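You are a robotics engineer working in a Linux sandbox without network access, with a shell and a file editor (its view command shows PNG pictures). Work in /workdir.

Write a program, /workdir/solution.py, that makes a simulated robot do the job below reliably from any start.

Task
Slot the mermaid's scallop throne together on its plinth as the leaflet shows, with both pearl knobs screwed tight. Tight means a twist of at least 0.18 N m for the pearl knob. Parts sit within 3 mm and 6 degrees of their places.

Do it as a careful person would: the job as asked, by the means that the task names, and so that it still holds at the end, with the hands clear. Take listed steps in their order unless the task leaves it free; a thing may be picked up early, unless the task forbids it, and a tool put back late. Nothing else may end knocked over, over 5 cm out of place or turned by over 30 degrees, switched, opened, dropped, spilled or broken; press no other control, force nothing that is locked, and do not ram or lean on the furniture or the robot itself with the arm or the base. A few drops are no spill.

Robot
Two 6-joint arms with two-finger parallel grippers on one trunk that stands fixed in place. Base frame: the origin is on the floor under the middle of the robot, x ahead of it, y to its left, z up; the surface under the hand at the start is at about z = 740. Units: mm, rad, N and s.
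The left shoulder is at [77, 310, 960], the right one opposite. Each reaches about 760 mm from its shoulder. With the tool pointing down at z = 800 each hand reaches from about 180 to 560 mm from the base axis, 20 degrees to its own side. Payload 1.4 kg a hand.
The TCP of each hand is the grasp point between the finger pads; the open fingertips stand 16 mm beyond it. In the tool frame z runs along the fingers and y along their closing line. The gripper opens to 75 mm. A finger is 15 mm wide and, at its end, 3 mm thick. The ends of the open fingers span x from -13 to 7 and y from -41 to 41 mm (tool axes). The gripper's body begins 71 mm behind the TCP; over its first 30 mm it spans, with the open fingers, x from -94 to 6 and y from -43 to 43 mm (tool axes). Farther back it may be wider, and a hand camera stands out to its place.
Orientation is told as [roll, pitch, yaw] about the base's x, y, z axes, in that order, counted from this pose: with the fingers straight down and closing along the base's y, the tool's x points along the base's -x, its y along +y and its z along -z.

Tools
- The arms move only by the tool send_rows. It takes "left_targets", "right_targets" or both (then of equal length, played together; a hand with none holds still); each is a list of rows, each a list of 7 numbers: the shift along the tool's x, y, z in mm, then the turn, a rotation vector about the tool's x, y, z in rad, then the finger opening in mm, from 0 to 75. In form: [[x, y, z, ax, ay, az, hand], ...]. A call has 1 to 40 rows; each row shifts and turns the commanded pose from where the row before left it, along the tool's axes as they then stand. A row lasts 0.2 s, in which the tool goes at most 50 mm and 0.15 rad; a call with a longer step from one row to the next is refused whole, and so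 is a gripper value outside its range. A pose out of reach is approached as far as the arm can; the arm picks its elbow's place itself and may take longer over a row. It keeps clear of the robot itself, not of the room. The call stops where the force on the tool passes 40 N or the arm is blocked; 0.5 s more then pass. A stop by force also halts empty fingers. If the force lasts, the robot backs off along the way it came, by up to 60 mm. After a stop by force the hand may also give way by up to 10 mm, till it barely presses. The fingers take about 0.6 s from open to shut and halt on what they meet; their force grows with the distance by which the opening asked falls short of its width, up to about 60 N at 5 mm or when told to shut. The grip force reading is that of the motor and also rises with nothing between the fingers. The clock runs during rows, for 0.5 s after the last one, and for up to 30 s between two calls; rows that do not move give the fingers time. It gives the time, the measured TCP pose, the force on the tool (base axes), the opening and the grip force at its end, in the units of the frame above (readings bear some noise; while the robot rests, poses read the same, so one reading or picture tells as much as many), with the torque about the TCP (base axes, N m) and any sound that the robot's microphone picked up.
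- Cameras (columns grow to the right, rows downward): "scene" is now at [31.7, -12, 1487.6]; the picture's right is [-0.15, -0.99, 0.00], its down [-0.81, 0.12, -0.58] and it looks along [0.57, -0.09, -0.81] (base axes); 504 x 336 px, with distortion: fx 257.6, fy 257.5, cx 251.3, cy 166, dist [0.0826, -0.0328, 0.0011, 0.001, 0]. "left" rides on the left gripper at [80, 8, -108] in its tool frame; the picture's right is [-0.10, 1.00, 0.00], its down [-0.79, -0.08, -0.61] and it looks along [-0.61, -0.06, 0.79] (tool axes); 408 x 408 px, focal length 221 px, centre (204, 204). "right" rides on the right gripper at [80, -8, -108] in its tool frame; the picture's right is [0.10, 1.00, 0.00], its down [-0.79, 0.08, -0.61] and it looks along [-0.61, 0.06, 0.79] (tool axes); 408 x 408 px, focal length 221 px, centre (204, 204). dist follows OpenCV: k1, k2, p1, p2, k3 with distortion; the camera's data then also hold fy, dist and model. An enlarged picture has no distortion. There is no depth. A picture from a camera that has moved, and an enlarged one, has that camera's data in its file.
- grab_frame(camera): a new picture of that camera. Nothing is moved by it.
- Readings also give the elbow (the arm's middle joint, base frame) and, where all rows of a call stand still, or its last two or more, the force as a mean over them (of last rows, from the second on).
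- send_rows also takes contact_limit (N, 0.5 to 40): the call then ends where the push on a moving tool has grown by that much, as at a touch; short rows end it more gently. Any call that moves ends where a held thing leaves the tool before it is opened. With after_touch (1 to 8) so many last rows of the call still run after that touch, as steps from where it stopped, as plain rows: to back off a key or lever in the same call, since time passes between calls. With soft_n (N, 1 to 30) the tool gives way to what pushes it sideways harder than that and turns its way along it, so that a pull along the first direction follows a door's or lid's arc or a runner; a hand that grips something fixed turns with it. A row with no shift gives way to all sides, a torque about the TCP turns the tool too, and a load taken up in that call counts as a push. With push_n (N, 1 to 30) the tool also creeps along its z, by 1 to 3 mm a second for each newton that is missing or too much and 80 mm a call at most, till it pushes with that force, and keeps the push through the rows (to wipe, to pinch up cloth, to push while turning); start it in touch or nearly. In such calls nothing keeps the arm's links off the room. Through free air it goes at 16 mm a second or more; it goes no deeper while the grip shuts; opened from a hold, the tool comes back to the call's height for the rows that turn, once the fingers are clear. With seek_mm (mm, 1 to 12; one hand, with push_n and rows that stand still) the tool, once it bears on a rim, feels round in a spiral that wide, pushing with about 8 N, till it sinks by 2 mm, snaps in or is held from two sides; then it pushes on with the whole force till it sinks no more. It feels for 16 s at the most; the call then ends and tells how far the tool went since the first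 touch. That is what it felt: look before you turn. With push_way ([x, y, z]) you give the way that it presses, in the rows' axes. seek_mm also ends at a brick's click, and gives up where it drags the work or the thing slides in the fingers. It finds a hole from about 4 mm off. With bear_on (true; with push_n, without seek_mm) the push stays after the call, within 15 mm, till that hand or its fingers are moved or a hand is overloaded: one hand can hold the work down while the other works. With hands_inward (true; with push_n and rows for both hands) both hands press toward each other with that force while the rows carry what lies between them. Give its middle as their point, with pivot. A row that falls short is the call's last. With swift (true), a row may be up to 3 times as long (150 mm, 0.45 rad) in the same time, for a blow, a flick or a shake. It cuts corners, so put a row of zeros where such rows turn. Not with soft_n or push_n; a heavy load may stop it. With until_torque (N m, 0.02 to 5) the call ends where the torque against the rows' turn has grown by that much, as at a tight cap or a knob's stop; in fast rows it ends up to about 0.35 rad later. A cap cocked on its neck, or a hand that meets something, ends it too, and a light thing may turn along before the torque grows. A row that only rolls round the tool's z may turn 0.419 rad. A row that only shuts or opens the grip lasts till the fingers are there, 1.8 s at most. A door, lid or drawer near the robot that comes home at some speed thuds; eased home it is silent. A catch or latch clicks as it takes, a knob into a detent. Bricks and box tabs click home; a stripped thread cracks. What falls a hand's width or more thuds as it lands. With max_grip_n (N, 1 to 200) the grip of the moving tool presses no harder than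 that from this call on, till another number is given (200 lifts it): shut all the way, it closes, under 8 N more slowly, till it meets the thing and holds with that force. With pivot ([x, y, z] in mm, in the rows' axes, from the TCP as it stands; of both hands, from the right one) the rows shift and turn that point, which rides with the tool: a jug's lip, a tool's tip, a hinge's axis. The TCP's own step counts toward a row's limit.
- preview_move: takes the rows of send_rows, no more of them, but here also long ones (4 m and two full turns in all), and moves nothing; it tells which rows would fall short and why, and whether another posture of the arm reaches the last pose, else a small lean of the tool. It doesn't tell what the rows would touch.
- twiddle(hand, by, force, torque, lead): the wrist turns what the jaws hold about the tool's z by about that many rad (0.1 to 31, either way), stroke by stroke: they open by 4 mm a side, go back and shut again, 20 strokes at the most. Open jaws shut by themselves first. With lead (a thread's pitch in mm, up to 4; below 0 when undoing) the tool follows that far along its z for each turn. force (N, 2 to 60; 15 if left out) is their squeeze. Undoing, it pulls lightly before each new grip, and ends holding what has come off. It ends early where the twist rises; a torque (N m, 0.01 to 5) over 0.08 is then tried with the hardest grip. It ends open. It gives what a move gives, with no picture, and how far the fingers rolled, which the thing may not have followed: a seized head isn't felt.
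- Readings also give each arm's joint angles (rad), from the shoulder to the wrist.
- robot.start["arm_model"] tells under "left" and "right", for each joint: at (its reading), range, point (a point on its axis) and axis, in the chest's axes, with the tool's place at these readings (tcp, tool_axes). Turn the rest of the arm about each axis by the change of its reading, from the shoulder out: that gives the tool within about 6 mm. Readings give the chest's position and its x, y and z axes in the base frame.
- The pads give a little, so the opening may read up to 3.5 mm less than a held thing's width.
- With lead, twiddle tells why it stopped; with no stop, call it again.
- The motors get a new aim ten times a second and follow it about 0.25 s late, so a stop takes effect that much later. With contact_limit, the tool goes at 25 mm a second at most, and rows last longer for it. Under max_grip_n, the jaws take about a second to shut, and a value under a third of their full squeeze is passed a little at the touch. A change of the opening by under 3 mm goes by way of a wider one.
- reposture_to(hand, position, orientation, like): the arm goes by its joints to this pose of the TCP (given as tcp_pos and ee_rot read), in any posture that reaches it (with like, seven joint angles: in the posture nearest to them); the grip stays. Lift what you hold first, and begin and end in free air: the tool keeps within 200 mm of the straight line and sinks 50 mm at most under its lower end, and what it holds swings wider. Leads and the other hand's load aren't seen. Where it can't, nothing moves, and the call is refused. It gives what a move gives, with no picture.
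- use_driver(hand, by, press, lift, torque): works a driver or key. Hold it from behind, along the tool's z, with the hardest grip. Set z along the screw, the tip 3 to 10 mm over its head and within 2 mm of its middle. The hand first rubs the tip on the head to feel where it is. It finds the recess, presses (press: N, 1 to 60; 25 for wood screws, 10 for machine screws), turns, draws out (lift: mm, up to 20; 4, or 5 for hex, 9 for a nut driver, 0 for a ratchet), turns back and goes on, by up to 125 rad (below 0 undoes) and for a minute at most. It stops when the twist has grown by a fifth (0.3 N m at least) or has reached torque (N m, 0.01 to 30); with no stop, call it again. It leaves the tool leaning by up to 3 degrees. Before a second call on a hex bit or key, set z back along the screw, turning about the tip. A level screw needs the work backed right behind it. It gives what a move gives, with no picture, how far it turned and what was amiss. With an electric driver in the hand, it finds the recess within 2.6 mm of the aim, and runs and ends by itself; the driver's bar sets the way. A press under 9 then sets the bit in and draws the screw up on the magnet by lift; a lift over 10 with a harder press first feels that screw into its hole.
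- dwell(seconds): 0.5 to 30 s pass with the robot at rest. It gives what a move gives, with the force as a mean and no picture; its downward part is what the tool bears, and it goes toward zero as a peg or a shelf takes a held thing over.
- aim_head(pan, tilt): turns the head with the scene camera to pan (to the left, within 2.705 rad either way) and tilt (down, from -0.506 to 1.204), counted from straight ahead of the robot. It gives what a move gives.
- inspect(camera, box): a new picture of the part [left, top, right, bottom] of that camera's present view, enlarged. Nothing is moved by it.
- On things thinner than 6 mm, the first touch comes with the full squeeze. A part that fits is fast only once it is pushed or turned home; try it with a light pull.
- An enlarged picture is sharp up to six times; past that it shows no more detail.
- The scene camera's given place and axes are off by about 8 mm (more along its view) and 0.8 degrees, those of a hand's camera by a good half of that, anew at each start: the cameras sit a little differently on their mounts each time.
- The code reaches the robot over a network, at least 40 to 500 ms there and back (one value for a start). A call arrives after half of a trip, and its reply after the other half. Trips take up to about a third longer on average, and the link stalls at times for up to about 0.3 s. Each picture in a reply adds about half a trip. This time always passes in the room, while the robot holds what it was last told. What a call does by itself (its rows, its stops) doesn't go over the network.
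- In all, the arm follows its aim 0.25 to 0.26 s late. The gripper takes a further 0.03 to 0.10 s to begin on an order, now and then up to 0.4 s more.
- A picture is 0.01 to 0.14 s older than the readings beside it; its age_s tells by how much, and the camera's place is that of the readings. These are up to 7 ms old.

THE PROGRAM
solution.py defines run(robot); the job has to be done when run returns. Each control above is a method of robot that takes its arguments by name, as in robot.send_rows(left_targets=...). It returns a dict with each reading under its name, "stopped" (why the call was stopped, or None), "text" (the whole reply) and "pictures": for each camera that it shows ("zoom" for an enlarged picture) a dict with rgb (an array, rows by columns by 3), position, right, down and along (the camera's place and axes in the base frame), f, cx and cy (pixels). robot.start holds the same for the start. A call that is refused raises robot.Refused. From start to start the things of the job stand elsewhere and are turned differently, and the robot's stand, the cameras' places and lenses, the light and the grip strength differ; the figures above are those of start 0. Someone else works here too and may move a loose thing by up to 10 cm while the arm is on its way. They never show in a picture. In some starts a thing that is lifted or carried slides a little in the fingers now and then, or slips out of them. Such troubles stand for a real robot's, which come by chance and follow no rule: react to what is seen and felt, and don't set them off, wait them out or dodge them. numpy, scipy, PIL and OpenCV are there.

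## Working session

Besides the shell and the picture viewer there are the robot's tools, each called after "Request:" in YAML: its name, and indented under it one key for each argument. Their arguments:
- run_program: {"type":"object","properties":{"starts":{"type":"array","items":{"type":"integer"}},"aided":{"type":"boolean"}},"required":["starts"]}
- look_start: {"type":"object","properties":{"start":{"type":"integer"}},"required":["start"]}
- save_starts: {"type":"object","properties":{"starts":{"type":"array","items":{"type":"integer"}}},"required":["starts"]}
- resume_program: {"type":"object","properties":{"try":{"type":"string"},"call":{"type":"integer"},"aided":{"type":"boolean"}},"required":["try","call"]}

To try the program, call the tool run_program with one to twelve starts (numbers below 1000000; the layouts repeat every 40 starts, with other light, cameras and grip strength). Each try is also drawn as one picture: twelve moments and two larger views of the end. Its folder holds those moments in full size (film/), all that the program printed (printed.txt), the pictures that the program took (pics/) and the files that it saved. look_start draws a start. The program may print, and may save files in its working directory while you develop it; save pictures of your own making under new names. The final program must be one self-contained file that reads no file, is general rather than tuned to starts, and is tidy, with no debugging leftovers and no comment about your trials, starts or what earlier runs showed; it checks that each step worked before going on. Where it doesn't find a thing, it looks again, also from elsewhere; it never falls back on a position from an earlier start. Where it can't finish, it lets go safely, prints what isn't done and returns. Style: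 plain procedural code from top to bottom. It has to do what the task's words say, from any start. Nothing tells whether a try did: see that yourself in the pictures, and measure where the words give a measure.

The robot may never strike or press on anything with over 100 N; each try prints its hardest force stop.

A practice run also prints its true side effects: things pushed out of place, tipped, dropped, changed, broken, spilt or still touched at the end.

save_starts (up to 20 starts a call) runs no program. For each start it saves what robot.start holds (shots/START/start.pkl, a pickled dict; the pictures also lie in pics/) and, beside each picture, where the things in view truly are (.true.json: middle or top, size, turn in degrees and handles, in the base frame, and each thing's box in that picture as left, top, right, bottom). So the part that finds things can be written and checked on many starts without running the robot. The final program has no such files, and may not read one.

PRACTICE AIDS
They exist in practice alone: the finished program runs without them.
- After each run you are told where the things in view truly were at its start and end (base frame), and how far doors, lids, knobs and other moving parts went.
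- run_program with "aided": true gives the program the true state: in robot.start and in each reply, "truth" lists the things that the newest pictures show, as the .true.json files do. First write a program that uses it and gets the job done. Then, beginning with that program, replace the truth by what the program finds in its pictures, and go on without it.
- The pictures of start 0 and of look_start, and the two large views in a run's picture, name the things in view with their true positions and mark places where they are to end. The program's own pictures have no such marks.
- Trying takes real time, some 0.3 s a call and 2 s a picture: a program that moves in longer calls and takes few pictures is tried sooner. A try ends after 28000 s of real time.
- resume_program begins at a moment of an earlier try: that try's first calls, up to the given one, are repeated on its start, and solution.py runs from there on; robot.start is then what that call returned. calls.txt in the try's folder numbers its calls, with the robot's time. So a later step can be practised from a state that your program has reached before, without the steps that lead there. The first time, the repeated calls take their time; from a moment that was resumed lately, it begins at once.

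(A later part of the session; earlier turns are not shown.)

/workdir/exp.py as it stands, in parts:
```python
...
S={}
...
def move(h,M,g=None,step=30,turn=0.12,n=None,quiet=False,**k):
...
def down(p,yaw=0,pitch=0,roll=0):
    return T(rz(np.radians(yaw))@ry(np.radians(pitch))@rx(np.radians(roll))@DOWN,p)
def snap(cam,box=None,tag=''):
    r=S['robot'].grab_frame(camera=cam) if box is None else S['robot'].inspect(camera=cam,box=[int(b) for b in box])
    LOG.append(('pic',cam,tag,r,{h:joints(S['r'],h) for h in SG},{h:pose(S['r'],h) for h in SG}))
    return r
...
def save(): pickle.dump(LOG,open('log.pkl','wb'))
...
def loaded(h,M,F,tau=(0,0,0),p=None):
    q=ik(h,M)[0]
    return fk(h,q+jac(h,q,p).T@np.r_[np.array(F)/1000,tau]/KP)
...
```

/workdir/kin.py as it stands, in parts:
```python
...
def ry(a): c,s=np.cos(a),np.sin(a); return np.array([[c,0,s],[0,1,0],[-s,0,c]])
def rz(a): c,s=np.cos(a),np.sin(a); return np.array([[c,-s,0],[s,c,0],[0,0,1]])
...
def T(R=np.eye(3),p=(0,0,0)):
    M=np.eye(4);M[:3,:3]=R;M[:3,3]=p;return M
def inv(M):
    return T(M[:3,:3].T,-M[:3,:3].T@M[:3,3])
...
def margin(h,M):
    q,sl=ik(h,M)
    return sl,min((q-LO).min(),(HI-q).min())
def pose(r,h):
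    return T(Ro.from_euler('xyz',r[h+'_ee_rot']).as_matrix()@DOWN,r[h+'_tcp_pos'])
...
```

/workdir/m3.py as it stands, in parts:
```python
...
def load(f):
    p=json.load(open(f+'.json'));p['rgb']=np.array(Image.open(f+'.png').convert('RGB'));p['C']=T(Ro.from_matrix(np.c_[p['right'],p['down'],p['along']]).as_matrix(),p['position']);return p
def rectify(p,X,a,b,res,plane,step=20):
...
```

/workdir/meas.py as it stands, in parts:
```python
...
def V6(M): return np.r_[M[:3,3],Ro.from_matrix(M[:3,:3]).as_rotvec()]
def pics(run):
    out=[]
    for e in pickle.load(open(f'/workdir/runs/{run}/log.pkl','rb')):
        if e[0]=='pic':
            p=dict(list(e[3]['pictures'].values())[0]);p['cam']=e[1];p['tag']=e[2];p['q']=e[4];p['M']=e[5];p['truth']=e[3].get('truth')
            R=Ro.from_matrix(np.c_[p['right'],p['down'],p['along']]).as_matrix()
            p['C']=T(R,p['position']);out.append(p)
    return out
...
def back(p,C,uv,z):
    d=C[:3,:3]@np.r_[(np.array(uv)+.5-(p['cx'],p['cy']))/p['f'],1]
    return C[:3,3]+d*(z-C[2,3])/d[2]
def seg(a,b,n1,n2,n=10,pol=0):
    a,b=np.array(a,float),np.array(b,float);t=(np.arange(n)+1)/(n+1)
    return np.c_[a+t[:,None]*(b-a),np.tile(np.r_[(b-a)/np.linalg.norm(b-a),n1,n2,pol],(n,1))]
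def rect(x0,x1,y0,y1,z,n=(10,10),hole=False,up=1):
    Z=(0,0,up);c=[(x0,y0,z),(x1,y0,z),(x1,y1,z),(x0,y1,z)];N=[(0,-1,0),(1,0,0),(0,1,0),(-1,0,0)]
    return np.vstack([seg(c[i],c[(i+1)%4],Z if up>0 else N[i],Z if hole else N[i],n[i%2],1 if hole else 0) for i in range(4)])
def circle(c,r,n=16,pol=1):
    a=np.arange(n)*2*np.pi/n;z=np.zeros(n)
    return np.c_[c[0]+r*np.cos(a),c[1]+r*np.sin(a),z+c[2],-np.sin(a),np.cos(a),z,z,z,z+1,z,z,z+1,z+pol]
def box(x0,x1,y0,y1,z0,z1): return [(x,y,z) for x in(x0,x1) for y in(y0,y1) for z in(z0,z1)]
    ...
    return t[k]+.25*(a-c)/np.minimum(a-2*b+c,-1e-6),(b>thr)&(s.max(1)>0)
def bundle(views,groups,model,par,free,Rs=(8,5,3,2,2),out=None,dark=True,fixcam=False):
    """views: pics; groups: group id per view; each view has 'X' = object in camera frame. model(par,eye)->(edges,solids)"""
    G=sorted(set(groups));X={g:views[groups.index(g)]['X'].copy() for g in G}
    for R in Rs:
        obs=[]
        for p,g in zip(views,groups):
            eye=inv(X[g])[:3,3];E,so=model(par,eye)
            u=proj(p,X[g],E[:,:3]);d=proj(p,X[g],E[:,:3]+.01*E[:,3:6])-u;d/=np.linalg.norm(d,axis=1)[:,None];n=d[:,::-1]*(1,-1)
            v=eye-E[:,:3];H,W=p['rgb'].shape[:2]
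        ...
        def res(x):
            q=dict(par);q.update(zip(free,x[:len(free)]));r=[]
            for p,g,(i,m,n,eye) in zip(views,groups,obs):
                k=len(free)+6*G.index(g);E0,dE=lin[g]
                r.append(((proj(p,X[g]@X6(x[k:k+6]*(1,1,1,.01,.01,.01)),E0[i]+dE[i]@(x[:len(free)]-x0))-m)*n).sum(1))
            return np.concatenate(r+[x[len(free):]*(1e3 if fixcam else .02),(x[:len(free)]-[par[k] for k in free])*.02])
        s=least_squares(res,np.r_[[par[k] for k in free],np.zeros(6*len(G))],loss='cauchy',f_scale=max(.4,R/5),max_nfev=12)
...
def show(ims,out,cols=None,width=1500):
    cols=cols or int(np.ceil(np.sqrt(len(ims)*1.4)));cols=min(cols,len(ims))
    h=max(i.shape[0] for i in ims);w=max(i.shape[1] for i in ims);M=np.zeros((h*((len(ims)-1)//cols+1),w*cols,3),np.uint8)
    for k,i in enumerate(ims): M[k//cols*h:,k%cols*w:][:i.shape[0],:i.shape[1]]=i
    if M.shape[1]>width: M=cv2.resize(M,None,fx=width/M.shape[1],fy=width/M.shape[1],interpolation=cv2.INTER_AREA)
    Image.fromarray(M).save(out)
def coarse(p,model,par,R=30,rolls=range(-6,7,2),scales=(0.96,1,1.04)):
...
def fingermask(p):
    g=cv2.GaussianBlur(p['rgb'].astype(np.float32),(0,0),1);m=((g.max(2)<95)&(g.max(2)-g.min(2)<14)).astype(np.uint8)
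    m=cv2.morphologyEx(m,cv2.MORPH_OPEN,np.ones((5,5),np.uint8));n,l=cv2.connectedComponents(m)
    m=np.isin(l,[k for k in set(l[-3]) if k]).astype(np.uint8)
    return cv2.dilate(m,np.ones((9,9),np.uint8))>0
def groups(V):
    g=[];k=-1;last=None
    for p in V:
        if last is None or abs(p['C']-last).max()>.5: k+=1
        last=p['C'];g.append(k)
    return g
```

View /workdir/v/a.png

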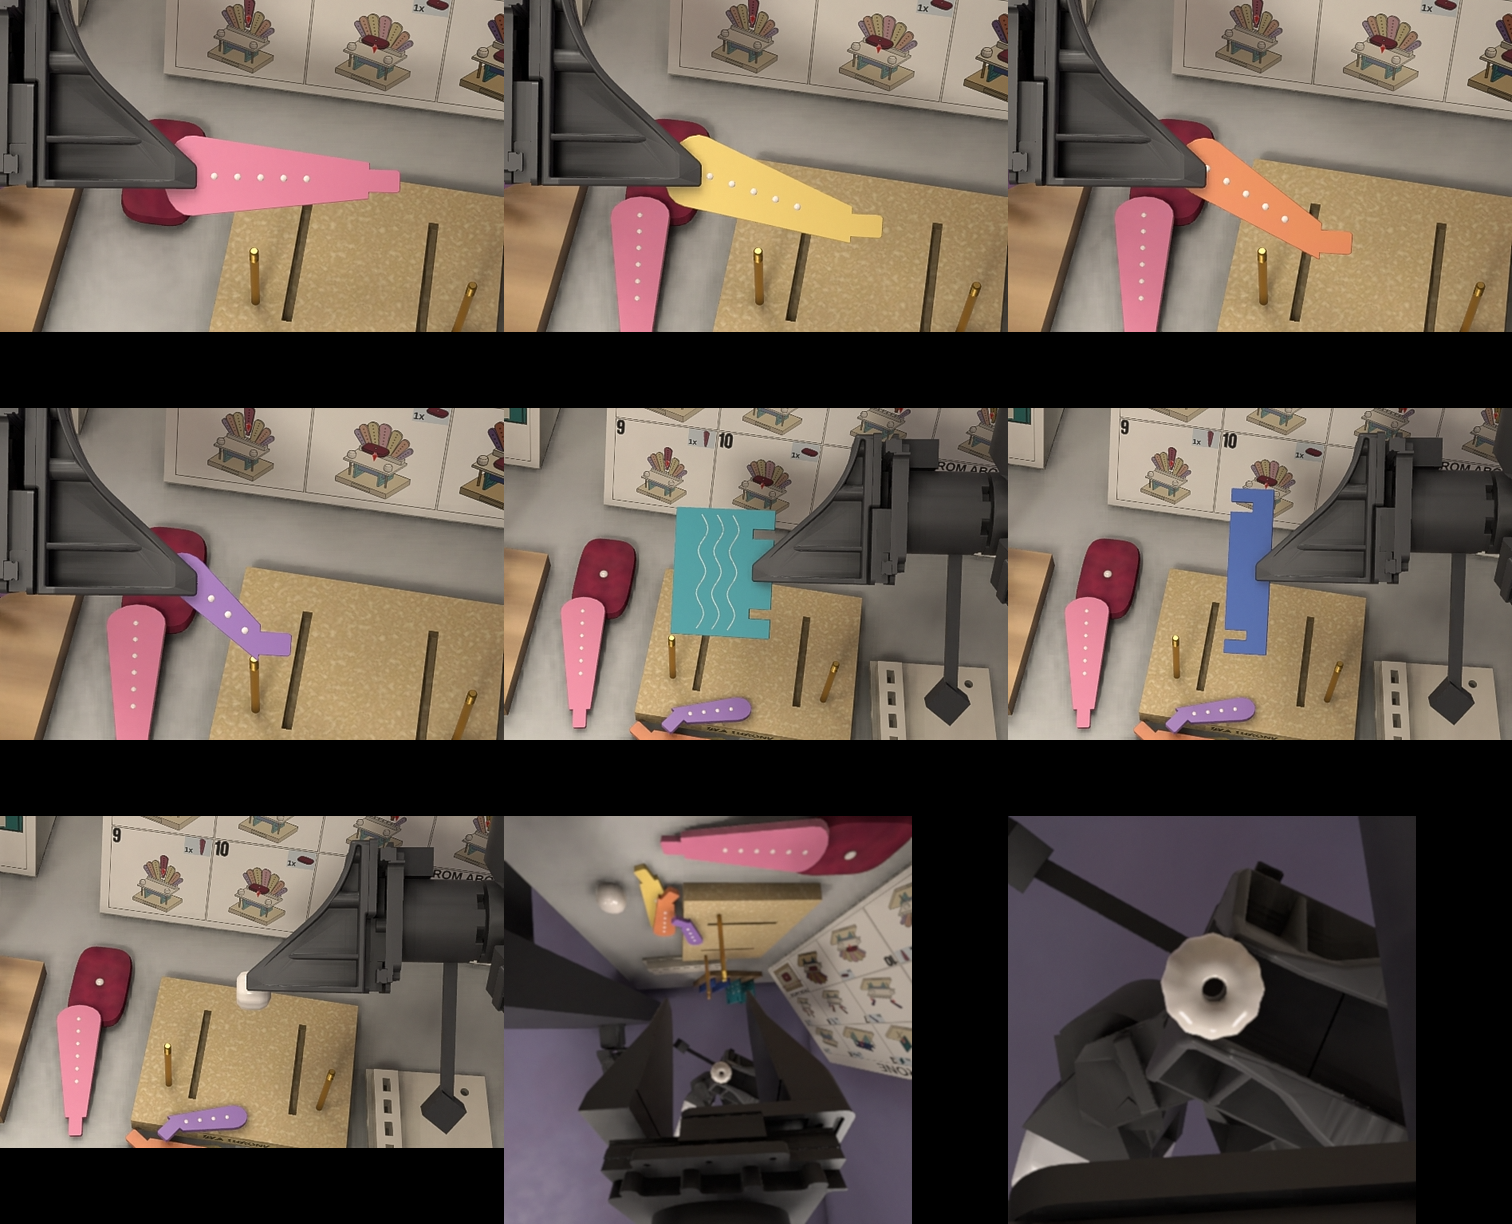

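View /workdir/v/b.png

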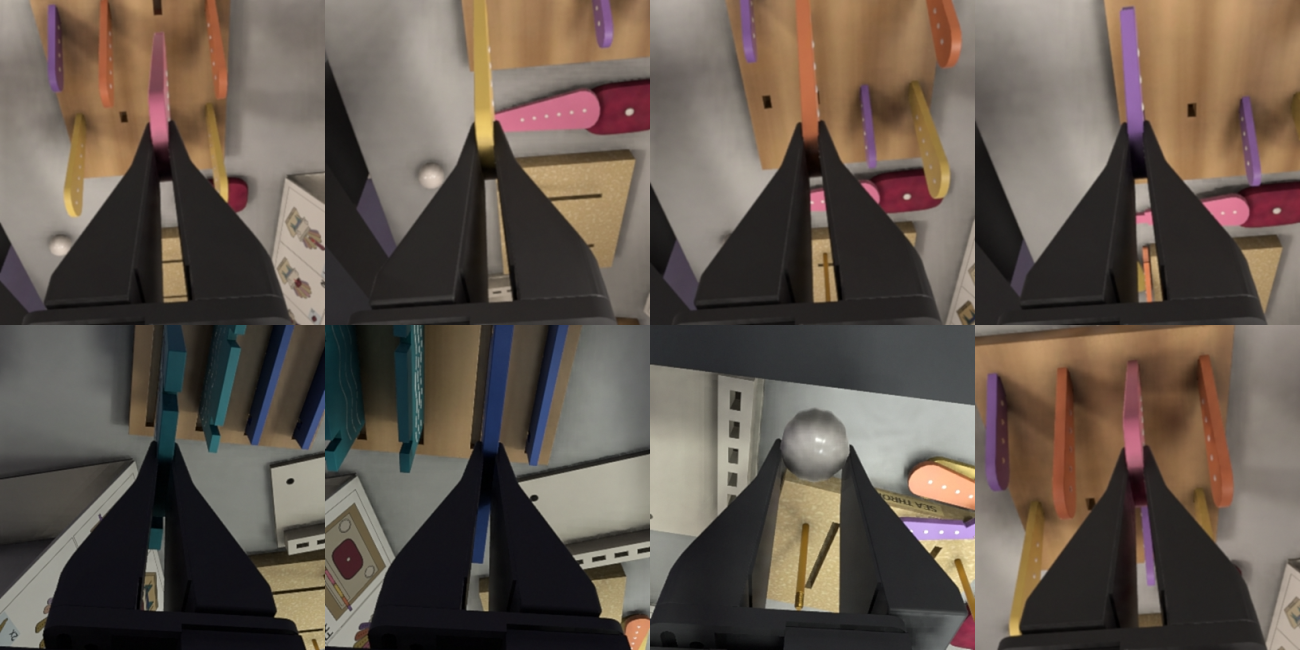

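```bash
cd /workdir; cat > m4.py <<'EOF'
from meas import *
from m3 import rectify
V=[p for p in pics('008_start17') if p['tag']=='show']
ims=[]
for k,p in enumerate(V):
    h='left' if k<4 else 'right'
    X=inv(p['C'])@p['M'][h]@T(np.diag([1,-1,-1.]))
    ims.append(rectify(p,X,(-45,65) if k<4 else (-65,65),(-125,15) if k<4 else (-80,20),.25,('y',0),10))
show(ims[:4],'v/a.png',4,1800)
show(ims[4:],'v/b.png',3,1800)
EOF
python3 m4.py
```

```text
(no output)
```

View /workdir/v/a.png

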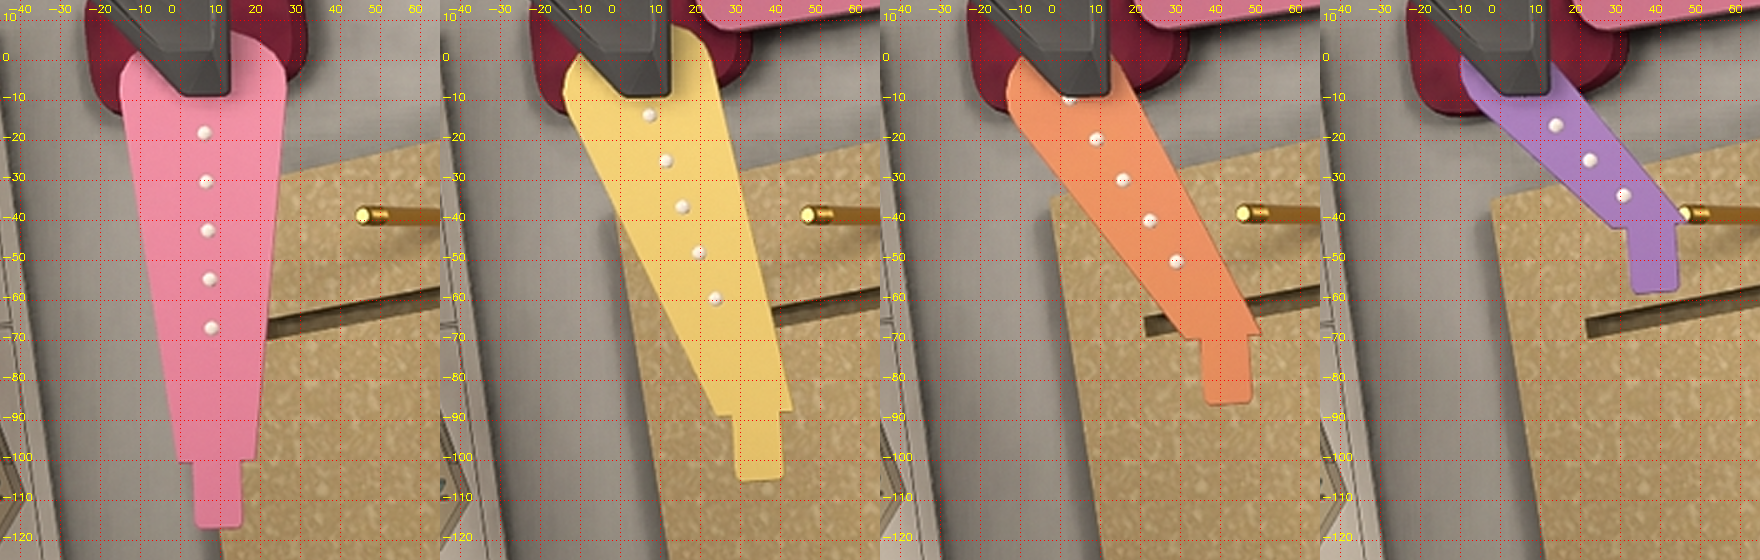

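View /workdir/v/b.png

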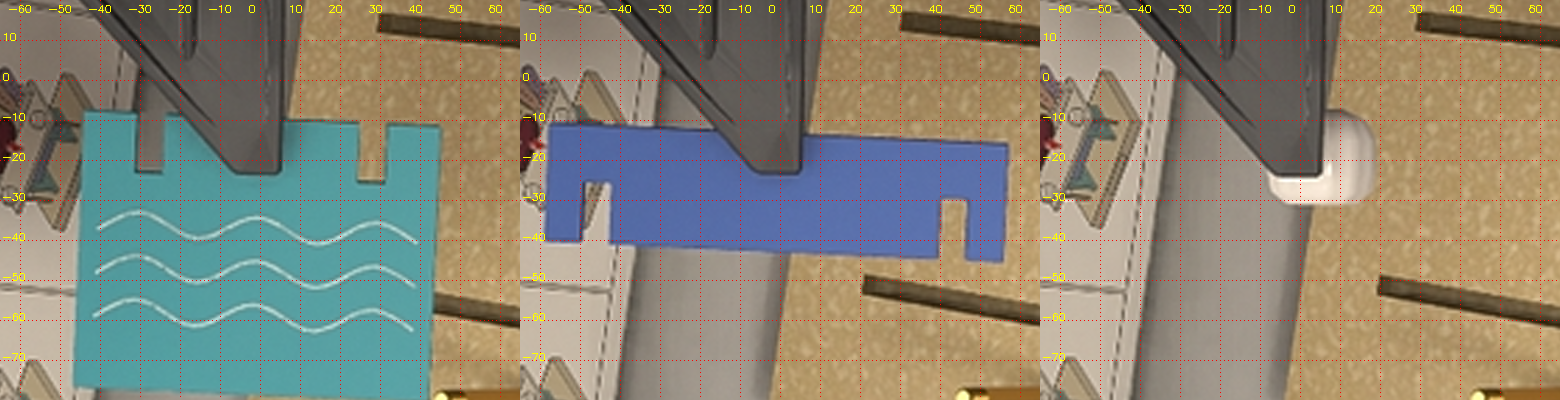

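```bash
cd /workdir; cat > m5.py <<'EOF'
from meas import *
def prism(poly,t=3,step=3):
    poly=np.array(poly,float);E=[]
    for a,b in zip(poly,np.roll(poly,-1,0)):
        d=b-a;n=np.array([d[1],0,-d[0]])/np.linalg.norm(d)
        for s in(-1,1): E.append(seg((a[0],s*t,a[1]),(b[0],s*t,b[1]),(0,s,0),n,step))
    return np.vstack(E)
def outline(a,N=8):
    th=np.radians(a['th']);u=np.array([np.cos(th),-np.sin(th)]);w=np.array([np.sin(th),np.cos(th)]);c=np.array([a['cx'],a['cz']])
    return [(a['x0'],0),(-6,0),(-6,-a['tl']),(6,-a['tl']),(6,0),(a['x1'],0)]+[c+a['w']*np.cos(k*np.pi/N)*u+a['e']*np.sin(k*np.pi/N)*w for k in range(N+1)]
def rib(a,eye):
    P=np.array(outline(a));E=[]
    for k,(p,q) in enumerate(zip(P,np.roll(P,-1,0))):
        d=q-p;n=np.array([d[1],0,-d[0]])/np.linalg.norm(d)
        for s in(-1,1): E.append(seg((p[0],s*3,p[1]),(q[0],s*3,q[1]),(0,s,0),n,{0:1,4:1,1:5,2:5,3:5,5:24,len(P)-1:24}.get(k,2)))
    return np.vstack(E),[[(x,y,z) for x,z in P[[0,*range(5,len(P))]] for y in(-3,3)]]
if __name__=='__main__':
    V=[p for p in pics('008_start17') if p['tag']=='show']
    V5=[p for p in pics('005_start0') if p['tag'] in('ribs','ribs2')]
    init=[(dict(x0=-9.7,x1=9.7,cx=0,cz=92,w=21,e=15,th=0,tl=16.5),(9,-100.3),1.5),(dict(x0=-9.7,x1=9.7,cx=23,cz=83,w=19,e=14,th=16,tl=16.5),(34,-88.3),2.5),(dict(x0=-9.7,x1=9.7,cx=37,cz=63,w=16,e=12,th=32,tl=16.5),(41,-69.5),2.5),(dict(x0=-9.7,x1=9.7,cx=35,cz=41,w=11,e=9,th=44,tl=16.5),(37.5,-41.5),2.5)]
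    ims=[]
    for p,(par,o,r) in zip(V,init):
        p['X']=inv(p['C'])@p['M']['left']@T(np.diag([1,-1,-1.]))@T(ry(-np.radians(r))@rz(np.pi),(o[0],0,o[1]))
        g=p['rgb'].astype(int);p['mask']=cv2.dilate(cv2.morphologyEx(((g.max(2)-g.min(2)<14)&(g.max(2)<135)).astype(np.uint8),cv2.MORPH_OPEN,np.ones((5,5),np.uint8)),np.ones((5,5),np.uint8))>0
        p['mask'][:,200:]=0
        X0=p['X'].copy()
        import meas
        par=bundle([p],[0],rib,par,list(par),Rs=(5,4,3,2,2),out='v/t.png',prior=(.02,2,.02,5,.02,5))
        print(V6(inv(X0)@p['X']),np.ptp(outline(par),axis=0))
        ims.append(np.array(Image.open('v/t.png'))[130:430,200:640])
    show(ims,'v/a.png',2)
EOF
sed -i 's/dark=True,fixcam=False/prior=(.02,)*6/; s/x\[len(free):\]\*(1e3 if fixcam else .02)/x[len(free):]*np.tile(prior,len(G))/' meas.py; python3 m5.py
```

```text
n 89 med 0.04 {'x0': -9.39, 'x1': 9.52, 'cx': -0.54, 'cz': 94.08, 'w': 20.97, 'e': 13.53, 'th': 0.17, 'tl': 16.69}
[ 0.13  0.05  0.83  0.    0.02 -0.  ] [ 41.94 124.3 ]
n 92 med 0.04 {'x0': -9.23, 'x1': 9.8, 'cx': 24.37, 'cz': 85.1, 'w': 19.17, 'e': 13.16, 'th': 15.75, 'tl': 16.6}
[0.25 0.05 0.62 0.   0.02 0.  ] [ 52.04 115.39]
n 90 med 0.1 {'x0': -8.8, 'x1': 9.1, 'cx': 36.25, 'cz': 64.75, 'w': 14.92, 'e': 13.01, 'th': 25.5, 'tl': 15.82}
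[-0.09 -0.02  0.32 -0.    0.02  0.  ] [59.64 93.87]
n 85 med 0.17 {'x0': -10.26, 'x1': 9.45, 'cx': 33.62, 'cz': 42.21, 'w': 10.5, 'e': 10.97, 'th': 33.24, 'tl': 16.58}
[ 0.3   0.06 -0.01  0.    0.03  0.  ] [54.34 69.47]
```

View /workdir/v/a.png

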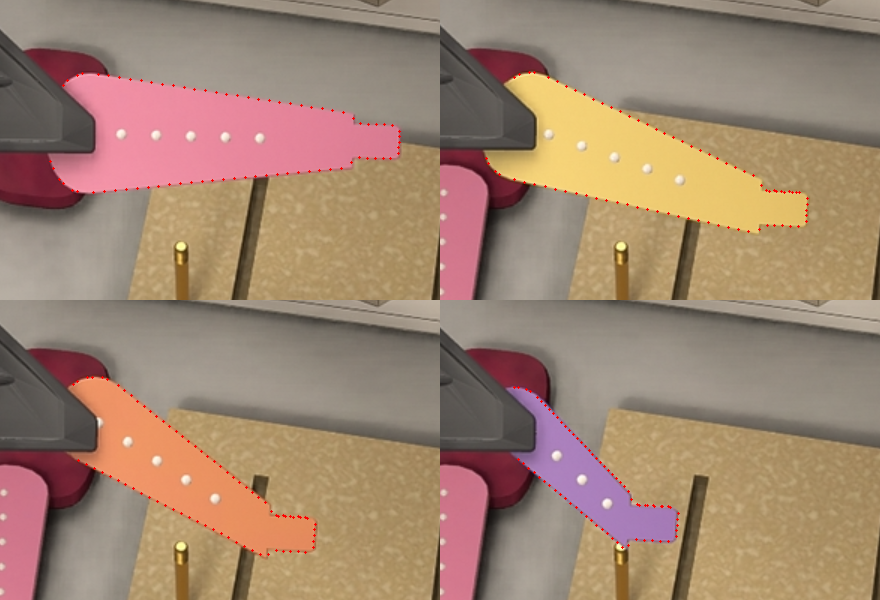

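```bash
cd /workdir; cat > m6.py <<'EOF'
from meas import *
from m5 import rib,prism
from m3 import load
def xf(M,E,so):
    E=E.copy();E[:,:3]=E[:,:3]@M[:3,:3].T+M[:3,3]
    for k in(3,6,9): E[:,k:k+3]=E[:,k:k+3]@M[:3,:3].T
    return E,[np.array(s)@M[:3,:3].T+M[:3,3] for s in so]
SL={(0,0):'u',(0,1):'o',(0,2):'p',(0,3):'o',(1,0):'y',(1,2):'u',(1,3):'y'}
def rack(a,eye):
    h=a['h'];x=a['L']/2;y=a['W']/2
    E=[rect(-x,x,-y,y,h,(30,24)),rect(-x,x,-y,y,0,(14,10),up=-1)];so=[box(-x,x,-y,y,0,h)]
    for c in(0,1):
        for r in range(4):
            px=a['c%d'%c];py=(r-1.5)*42+a['y0']
            if (c,r) in SL:
                k=SL[c,r];e,s=xf(T(ry(np.radians(a[k+'lean'])),(px,py,h+.5)),*rib({n:a[k+n] for n in('x0','x1','cx','cz','w','e','th','tl')},None));E.append(e);so+=s
            else: E.append(rect(px-a['ml']/2,px+a['ml']/2,py-a['mw']/2,py+a['mw']/2,h,(5,3),True))
    return np.vstack(E),so
par=dict(h=22,L=200,W=160,c0=-70,c1=30,y0=0,ml=12.8,mw=6.8)
for k,v in dict(p=(-9.5,9.5,0,93.7,20.7,13.5,0,16.5,0),y=(-9.3,9.7,24.3,85,19,13.2,16,16.5,2),o=(-9,9.1,36.5,65,15,12.5,29,16.5,2),u=(-10,9.5,33.6,42,10.5,10,39,16.5,2)).items():
    par.update({k+n:x for n,x in zip(('x0','x1','cx','cz','w','e','th','tl','lean'),v)})
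if __name__=='__main__':
    V=[p for p in pics('005_start0') if p['tag'] in('ribs','ribs2')]+[load('runs/003_start0/pics/012_zoom')]+pics('008_start17')[:2]
    W=T(rz(np.radians(-99)),(551,184,740));G=groups(V)
    for p,g in zip(V,G):
        if p['rgb'].shape[0]==408:p['mask']=fingermask(p)
        if g==3: W=T(rz(np.radians(-99)),(551-141,184+71,740))
        if p['f']<230 or g==2: p['X']=inv(p['C'])@W;X=coarse(p,rack,par,R=40)
        p['X']=X
    bundle(V,G,rack,par,[],Rs=(10,7))
    par=bundle(V,G,rack,par,['h','L','W','c0','c1','y0'],Rs=(10,7,5,4))
    par=bundle(V,G,rack,par,['h','L','W','c0','c1','y0','ml','mw']+[k+n for k in 'pyou' for n in('cx','cz','w','e','th','x0','x1')],Rs=(4,3,2,2),out='v/a.png')
EOF
export OMP_NUM_THREADS=1 OPENBLAS_NUM_THREADS=1; python3 m6.py
```

```text
n 4806 med 0.37 {}
n 4815 med 0.28 {'h': 21.75, 'L': 200.21, 'W': 160.02, 'c0': -75.09, 'c1': 25.15, 'y0': -0.08}
n 4793 med 0.13 {'h': 21.68, 'L': 199.86, 'W': 159.85, 'c0': -74.98, 'c1': 25.02, 'y0': 0.04, 'ml': 12.72, 'mw': 7.1, 'pcx': 0.02, 'pcz': 93.14, 'pw': 20.56, 'pe': 13.93, 'pth': 0.47, 'px0': -9.34, 'px1': 9.54, 'ycx': 23.79, 'ycz': 84.54, 'yw': 18.7, 'ye': 13.54, 'yth': 14.95, 'yx0': -9.16, 'yx1': 9.45, 'ocx': 35.54, 'ocz': 63.99, 'ow': 14.68, 'oe': 13.17, 'oth': 26.86, 'ox0': -9.23, 'ox1': 9.4, 'ucx': 32.79, 'ucz': 39.75, 'uw': 10.37, 'ue': 12.75, 'uth': 42.92, 'ux0': -9.31, 'ux1': 9.19}
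```

View /workdir/v/a.png

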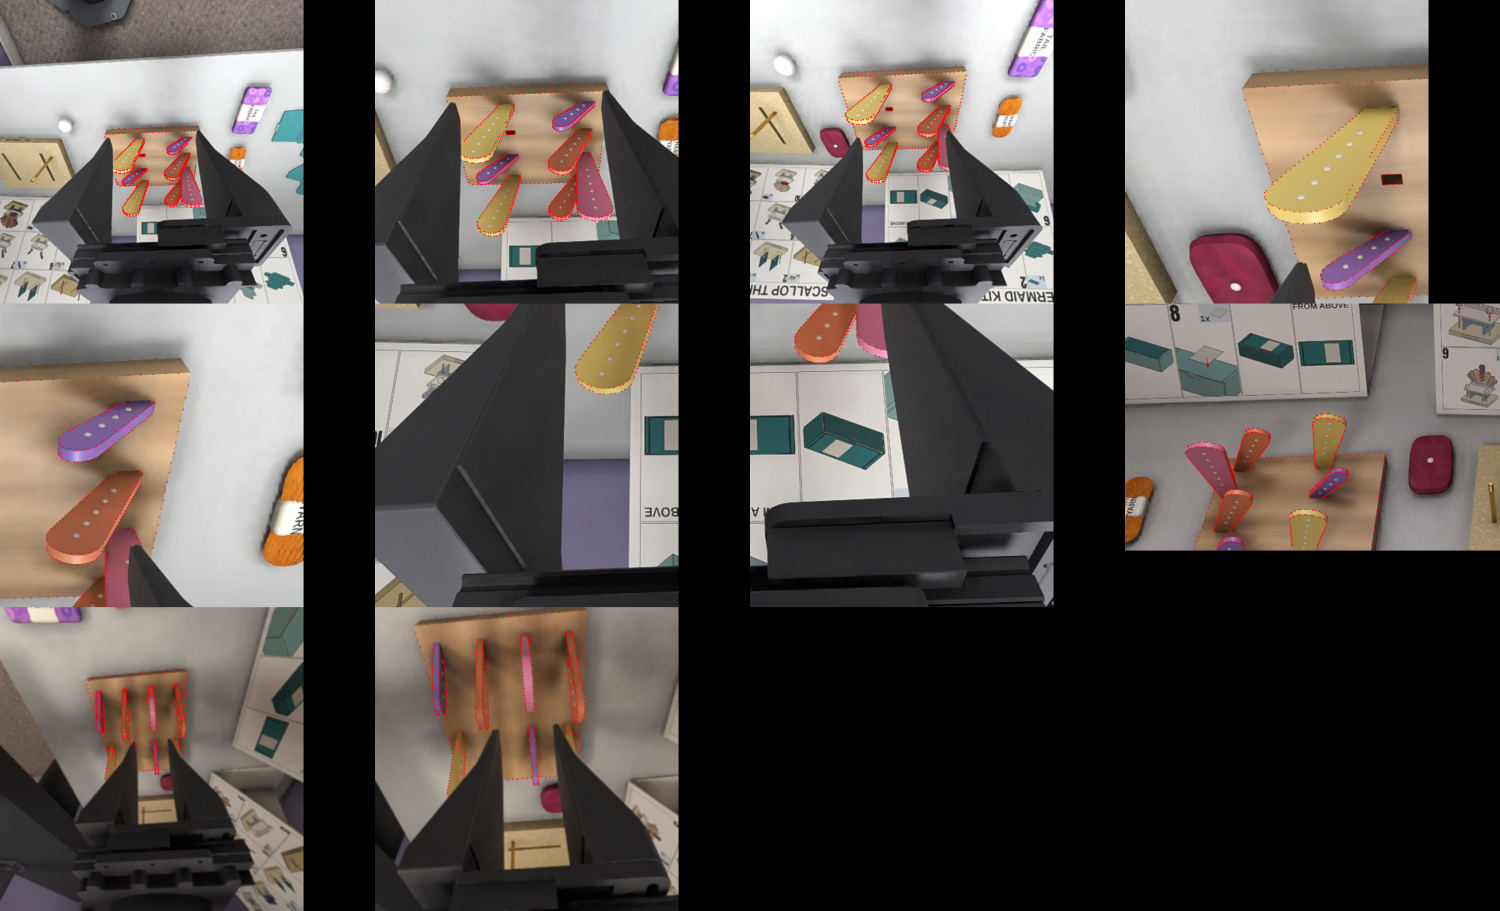

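```bash
cd /workdir
cat > lay.py <<'EOF'
from kin import *
import json
def layout(s):
    D={}
    for c in ('scene','right','left'):
        for t in json.load(open(f'/workdir/shots/{s}/pics/000_{c}.true.json'))['things']:
            L=D.setdefault(t['name'].split()[0] if 'rib' in t['name'] else t['name'].split()[-1],[])
            if not any(u['centre']==t['centre'] for u in L): L.append(t)
    P=lambda t,o=(0,0,0):T(rz(np.radians(t['yaw'])),(*t['centre'][:2],740))@T(p=o)
    return dict(plinth=P(D['plinth'][0]),ribs=P(D['pink'][0],(75,-21,0)),seat=P(D['seat'][0]),cushion=P(D['cushion'][0]),rack=P(min(D['panel'],key=lambda t:t['centre'][0]),(0,-21,0)),knobs=[P(t) for t in D['knob']])
HEAD=dict(p=(0,93.2),y=(23.9,84.6),o=(35.7,64.1),u=(32.9,39.9))
EOF
python3 - <<'EOF'
from lay import *
def rng(h,B,c,lift=25):
    # B frame x right, y back. alpha>0: tool comes from the upper right
    out=''
    for side in(1,-1):
        ok=[]
        for a in range(-80,81,5):
            R=ry(np.radians(a))@np.diag([side,-side,-1.])
            good=True
            for dz in(0,lift):
                sl,m=margin(h,B@T(R,(c[0],0,c[1]+dz))@T(p=(0,0,-8)))
                good&=sl>3 and m>.04
            if good: ok.append(a)
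        runs=np.split(ok,np.nonzero(np.diff(ok)>5)[0]+1) if ok else []
        out+=('R' if side>0 else 'L')+','.join('%d:%d'%(r[0],r[-1]) for r in runs)+' '
    return out.ljust(17)
for s in (0,2,4,8,1,6,18,17):
    L=layout(s);print('start',s)
    for h in('right','left'):
        print(' comb',h[0],*[rng(h,L['plinth']@T(p=(21*k,40,99.5)),np.array(HEAD['pyou'[abs(k)]])*(np.sign(k),1)) for k in(-3,-2,-1,0,1,3)],sep='|')
    for h in('right','left'):
        print(' rack',h[0],*[rng(h,L['ribs']@T(p=(x,y,22.5)),HEAD[k]) for k,x,y in(('u',-75,-63),('u',25,21),('o',-75,-21),('o',-75,63),('y',25,-63),('y',25,63),('p',-75,21))],sep='|')
EOF
```

```text
start 0
 comb|r|R40:80 L         |R40:80 L         |R40:80 L         |R35:80 L15:60    |R25:80 L10:75    |R5:80 L-5:80     
 comb|l|R L              |R L              |R L              |R L              |R L              |R L              
 rack|r|R60:80 L         |R55:80 L         |R70:80 L         |R L              |R40:80 L         |R70:80 L         |R L              
 rack|l|R-55:55 L-50:55  |R-45:-10 L-55:-30 |R-40:45 L-45:40  |R L              |R-70:30 L-70:25  |R L              |R L              
start 2
 comb|r|R45:80 L25:65    |R45:80 L25:70    |R50:80 L30:80    |R50:80 L35:80    |R L35:65         |R25:45 L10:50    
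 comb|l|R L-80:-70       |R L-80:-75       |R L-80:-80       |R L              |R L              |R L              
 rack|r|R60:80 L         |R60:80 L         |R70:80 L         |R L              |R40:80 L         |R80:80 L         |R L              
 rack|l|R-50:45 L-55:35  |R L              |R L              |R L              |R-75:10 L-75:0   |R L              |R L              
start 4
 comb|r|R45:80 L25:75    |R50:80 L30:80    |R55:80 L35:80    |R L              |R L              |R L              
 comb|l|R L-80:-45       |R L-80:-50       |R L-80:-55       |R L-80:-65       |R L-80:-70       |R L-80:-80       
 rack|r|R60:80 L         |R55:80 L         |R70:80 L         |R L              |R40:80 L         |R70:80 L         |R L              
 rack|l|R-55:55 L-50:55  |R-45:-10 L-55:-30 |R-40:45 L-45:40  |R L              |R-70:30 L-70:25  |R L              |R L              
start 8
 comb|r|R5:75 L-10:80    |R10:70 L0:70     |R30:45 L10:55    |R L              |R L              |R-60:20 L-60:15  
 comb|l|R L-80:-45       |R L-80:-50       |R L-80:-60       |R L-80:-70       |R L-80:-80       |R L              
 rack|r|R35:80 L         |R20:80 L         |R35:80 L         |R45:80 L         |R15:80 L         |R30:80 L         |R50:80 L         
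 rack|l|R-45:60 L-45:65  |R L              |R-20:55 L-30:55  |R L              |R-60:40 L-60:35  |R L              |R L              
start 1
 comb|r|R30:80 L         |R30:80 L         |R30:80 L         |R20:80 L30:45    |R15:80 L5:70     |R-5:80 L-10:80   
 comb|l|R-80:-80 L-80:-80 |R-80:-70 L-80:-75 |R-70:-70 L-80:-75 |R L-80:-75       |R L-80:-75       |R L-80:-80       
 rack|r|R60:80 L         |R50:80 L         |R65:80 L         |R L              |R40:80 L         |R65:80 L         |R L              
 rack|l|R-55:55 L-45:70  |R-60:30 L-65:20  |R-45:60 L-50:60  |R L              |R-70:40 L-60:45  |R L              |R-5:55 L-15:55   
start 6
 comb|r|R15:80 L         |R15:80 L         |R15:80 L         |R10:80 L         |R0:80 L          |R-15:80 L10:75   
 comb|l|R L              |R L              |R L              |R-75:-75 L-80:-80 |R L-80:-80       |R L-80:-75       
 rack|r|R45:80 L         |R35:80 L         |R50:80 L         |R70:80 L         |R25:80 L         |R50:80 L         |R70:80 L         
 rack|l|R-65:50 L-50:65  |R-75:35 L-75:25  |R-60:50 L-55:55  |R-35:35 L-40:25  |R-80:30 L-70:40  |R-65:5 L-65:-10  |R-35:55 L-40:55  
start 18
 comb|r|R5:80 L0:70      |R5:80 L-5:75     |R5:80 L-5:80     |R5:80 L-5:80     |R-10:65 L-15:70  |R-40:60 L-40:65  
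 comb|l|R L-80:-45       |R L-80:-50       |R L-80:-55       |R L-80:-65       |R L-80:-70       |R L-80:-80       
 rack|r|R30:80 L         |R25:80 L         |R35:80 L         |R55:80 L         |R15:80 L         |R40:80 L         |R55:80 L         
 rack|l|R-75:35 L-65:50  |R-80:15 L-80:0   |R-75:35 L-70:35  |R-55:10 L-60:-10 |R-80:15 L-80:20  |R-80:-10 L-80:-30 |R-55:30 L-55:25  
start 17
 comb|r|R10:80 L         |R10:80 L         |R10:80 L         |R5:80 L          |R0:80 L30:55     |R-20:80 L5:80    
 comb|l|R-80:5 L-80:5    |R-75:0 L-80:-5   |R-65:-10 L-80:-15 |R L-80:-25       |R L-80:-30       |R L-80:-35       
 rack|r|R50:80 L         |R35:80 L         |R55:80 L         |R65:80 L         |R30:80 L         |R45:80 L         |R70:80 L         
 rack|l|R-65:55 L-30:80  |R-75:40 L-60:55  |R-60:55 L-35:75  |R-45:60 L-40:70  |R-75:35 L-55:60  |R-65:45 L-60:45  |R-40:65 L-30:75  
```

```bash
cd /workdir; cat > solution.py <<'EOF'
import sys;sys.path.append('/workdir')
from exp import *
def rep(*names):
    r=snap('scene')
    for t in r['truth']:
        if any(n in t['name'] for n in names): print('   ',t['name'],t['centre'],t['yaw'],t['tilt'],t['foot_top_z'])
def run(robot):
    init(robot)
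    robot.aim_head(pan=-.1,tilt=.9)
    h='right'
    P=T(rz(np.radians(-102)),(508,-123,740))
    M=down((P@(-68,-35,62,1))[:3]+(3,-6,3),-12,-10)
    move(h,T(p=(0,0,70))@M,g=40);move(h,M,step=15);snap(h);move(h,M,g=0);snap(h)
    M=pose(S['r'],h)
    for f in (3,5,7,10,13):
        move(h,loaded(h,M,(-f*.98,f*.2,0)),step=10);rep('plinth')
    move(h,M,step=10);rep('plinth')
    for f in (4,8,12):
        move(h,loaded(h,M,(0,0,f)),step=10);rep('plinth')
    move(h,M,step=10);move(h,M,g=40);move(h,T(p=(0,0,70))@M)
    save()
EOF
```

```text
(no output)
```

Request:
run_program:
  starts: [0]
  aided: true

```text
start 0: the program ran to its end; ended at 22 s after 27 calls; force stops 0; side effects: none; picture: runs/009_start0/film.png
truly, at the start (base frame, mm): throne plinth middle [508.0, -123.0, 789.0], turned -102.0 degrees; teal side panel middle [441.0, -441.0, 783.0], turned -110.0 degrees; blue cross rail middle [362.0, -412.0, 763.0], turned -110.0 degrees; teal side panel middle [480.0, -456.0, 783.0], turned -110.0 degrees; blue cross rail middle [401.0, -427.0, 763.0], turned -110.0 degrees; throne seat middle [426.0, -270.0, 751.0], turned -26.0 degrees; pink shell rib middle [580.0, 255.0, 808.0], turned -99.0 degrees; yellow shell rib middle [603.0, 131.0, 803.0], turned -99.0 degrees; yellow shell rib middle [479.0, 151.0, 803.0], turned -99.0 degrees; orange shell rib middle [535.0, 240.0, 792.0], turned -99.0 degrees; orange shell rib middle [618.0, 227.0, 792.0], turned -99.0 degrees; purple shell rib middle [562.0, 138.0, 780.0], turned -99.0 degrees; purple shell rib middle [494.0, 250.0, 780.0], turned -99.0 degrees; red velvet cushion middle [592.0, 18.0, 749.0], turned -7.0 degrees; pearl knob middle [422.0, 21.0, 752.0],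 turned 107.0 degrees; pearl knob middle [319.0, -160.0, 752.0], turned 179.0 degrees
truly, at the end (base frame, mm): throne plinth middle [502.0, -114.0, 789.0], turned -101.0 degrees; teal side panel middle [441.0, -441.0, 783.0], turned -110.0 degrees; blue cross rail middle [362.0, -412.0, 763.0], turned -110.0 degrees; teal side panel middle [480.0, -456.0, 783.0], turned -110.0 degrees; blue cross rail middle [401.0, -427.0, 763.0], turned -110.0 degrees; throne seat middle [424.0, -276.0, 751.0], turned -23.0 degrees; pink shell rib middle [580.0, 255.0, 808.0], turned -99.0 degrees; yellow shell rib middle [603.0, 131.0, 803.0], turned -99.0 degrees; yellow shell rib middle [479.0, 151.0, 803.0], turned -99.0 degrees; orange shell rib middle [535.0, 240.0, 792.0], turned -99.0 degrees; orange shell rib middle [618.0, 227.0, 792.0], turned -99.0 degrees; purple shell rib middle [562.0, 138.0, 780.0], turned -99.0 degrees; purple shell rib middle [494.0, 250.0, 780.0], turned -99.0 degrees; red velvet cushion middle [592.0, 18.0, 749.0], turned -7.0 degrees; pearl knob middle [422.0, 21.0, 752.0], turned 107.0 degrees; pearl knob middle [319.0, -160.0, 752.0], turned 179.0 degrees
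3.3 right [490.9  -55.21 875.  ] err [-0.9   2.51  3.6   0.29  0.03  0.36] F [-6.1, -3.3, -1.6] 40.0 None []
5.0 right [490.9  -55.21 805.  ] err [-0.2   2.91  4.1   0.39 -0.05  0.27] F [4.8, 1.8, 1.5] 40.0 None []
6.1 right [490.9  -55.21 805.  ] err [-0.1   2.61  3.    0.15 -0.12  0.34] F [-0.9, 2.2, 1.3] 6.2 None []
7.4 right [470.43 -50.71 804.91] err [16.57  0.31  3.39 -0.11 -3.98 -0.51] F [1.5, 1.3, -0.1] 5.7 None []
    throne plinth [507.0, -123.0, 789.0] -102.0 0 [740.0, 837.0]
8.6 right [456.9  -49.69 803.59] err [26.3  -1.31  5.21 -0.25 -6.16 -0.46] F [9.1, 2.9, 0.5] 5.6 None []
    throne plinth [505.0, -123.0, 789.0] -101.0 0 [740.0, 837.0]
9.7 right [443.45 -48.85 802.86] err [35.75 -2.85  5.24 -0.38 -8.   -0.57] F [-0.6, -3.2, -0.3] 5.7 None []
    throne plinth [503.0, -123.0, 789.0] -100.0 0 [740.0, 837.0]
11.1 right [423.5  -47.87 802.85] err [ 45.6   -2.73   6.45   0.31 -10.23  -0.77] F [11.2, 3.3, 1.9] 5.7 None []
    throne plinth [497.0, -121.0, 789.0] -97.0 0 [740.0, 837.0]
12.2 right [403.92 -47.19 804.13] err [ 46.68  -1.01   5.27   0.93 -10.69  -0.66] F [8.4, 0.5, 2.5] 5.6 None []
    throne plinth [484.0, -116.0, 789.0] -93.0 0 [740.0, 837.0]
14.7 right [490.8 -52.6 808. ] err [-33.4    1.6    0.4   -0.71   7.14   1.36] F [-9.2, -1.7, 2.2] 5.6 None []
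    throne plinth [484.0, -116.0, 789.0] -93.0 0 [740.0, 837.0]
16.0 right [496.53 -48.72 822.63] err [-36.23  -0.98 -12.93  -1.48   8.24   0.93] F [2.7, 5.3, -1.5] 5.6 None []
    throne plinth [486.0, -116.0, 789.0] -93.0 0 [740.0, 837.0]
17.1 right [501.85 -45.07 837.55] err [-33.05  -6.03 -26.95  -2.65   8.14   0.43] F [-2.8, 1.3, -4.9] 5.6 None []
    throne plinth [492.0, -118.0, 789.0] -96.0 0 [740.0, 839.0]
18.3 right [506.74 -41.65 852.74] err [-24.54  -7.25 -35.04  -2.41   7.35   0.11] F [-5.8, -3.4, -8.3] 5.7 None []
    throne plinth [500.0, -117.0, 794.0] -100.0 3 [740.0, 847.0]
20.0 right [490.8 -52.6 808. ] err [-7.6   6.3   2.    0.17  0.84  0.29] F [-0.7, 2.9, 0.9] 5.4 None []
21.0 right [490.8 -52.6 808. ] err [-2.1   2.5   2.6   0.52  0.3  -0.21] F [0.9, -0.2, 0.2] 39.7 None []
22.2 right [490.8 -52.6 878. ] err [-4.1   1.6  -6.6   0.24  0.89 -0.11] F [-4.5, -3.4, -1.2] 39.7 None []
```

```bash
cd /workdir
python3 - <<'EOF'
from meas import *
from lay import layout
ims=[]
for s in (4,7,12,15,16,19):
    p=pickle.load(open(f'shots/{s}/start.pkl','rb'))['pictures']['scene']
    X,Y=np.meshgrid(np.arange(800,100,-2.),np.arange(620,-620,-2.),indexing='ij')
    C=np.c_[p['right'],p['down'],p['along']];v=(np.c_[X.ravel(),Y.ravel(),0*X.ravel()+740]-p['position'])@C
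    u=cv2.projectPoints(v,np.zeros(3),np.zeros(3),np.array([[p['f'],0,p['cx']-.5],[0,p['fy'],p['cy']-.5],[0,0,1]]),p['dist'])[0].reshape(*X.shape,2).astype(np.float32)
    im=cv2.remap(p['rgb'],u[...,0],u[...,1],cv2.INTER_CUBIC)
    for k in range(200,800,100): im[(800-k)//2,::4]=(255,0,0);cv2.putText(im,str(k),(2,(800-k)//2),0,.35,(255,255,0))
    for k in range(-600,601,100): im[::4,(620-k)//2]=(255,0,0);cv2.putText(im,str(k),((620-k)//2-10,10),0,.35,(255,255,0))
    for y in(300,-300): cv2.circle(im,((620-y)//2,370),245,(0,255,0))
    cv2.putText(im,str(s),(300,340),0,.7,(255,255,0))
    ims.append(im)
show(ims,'v/a.png',2)
EOF
```

```text
(no output)
```

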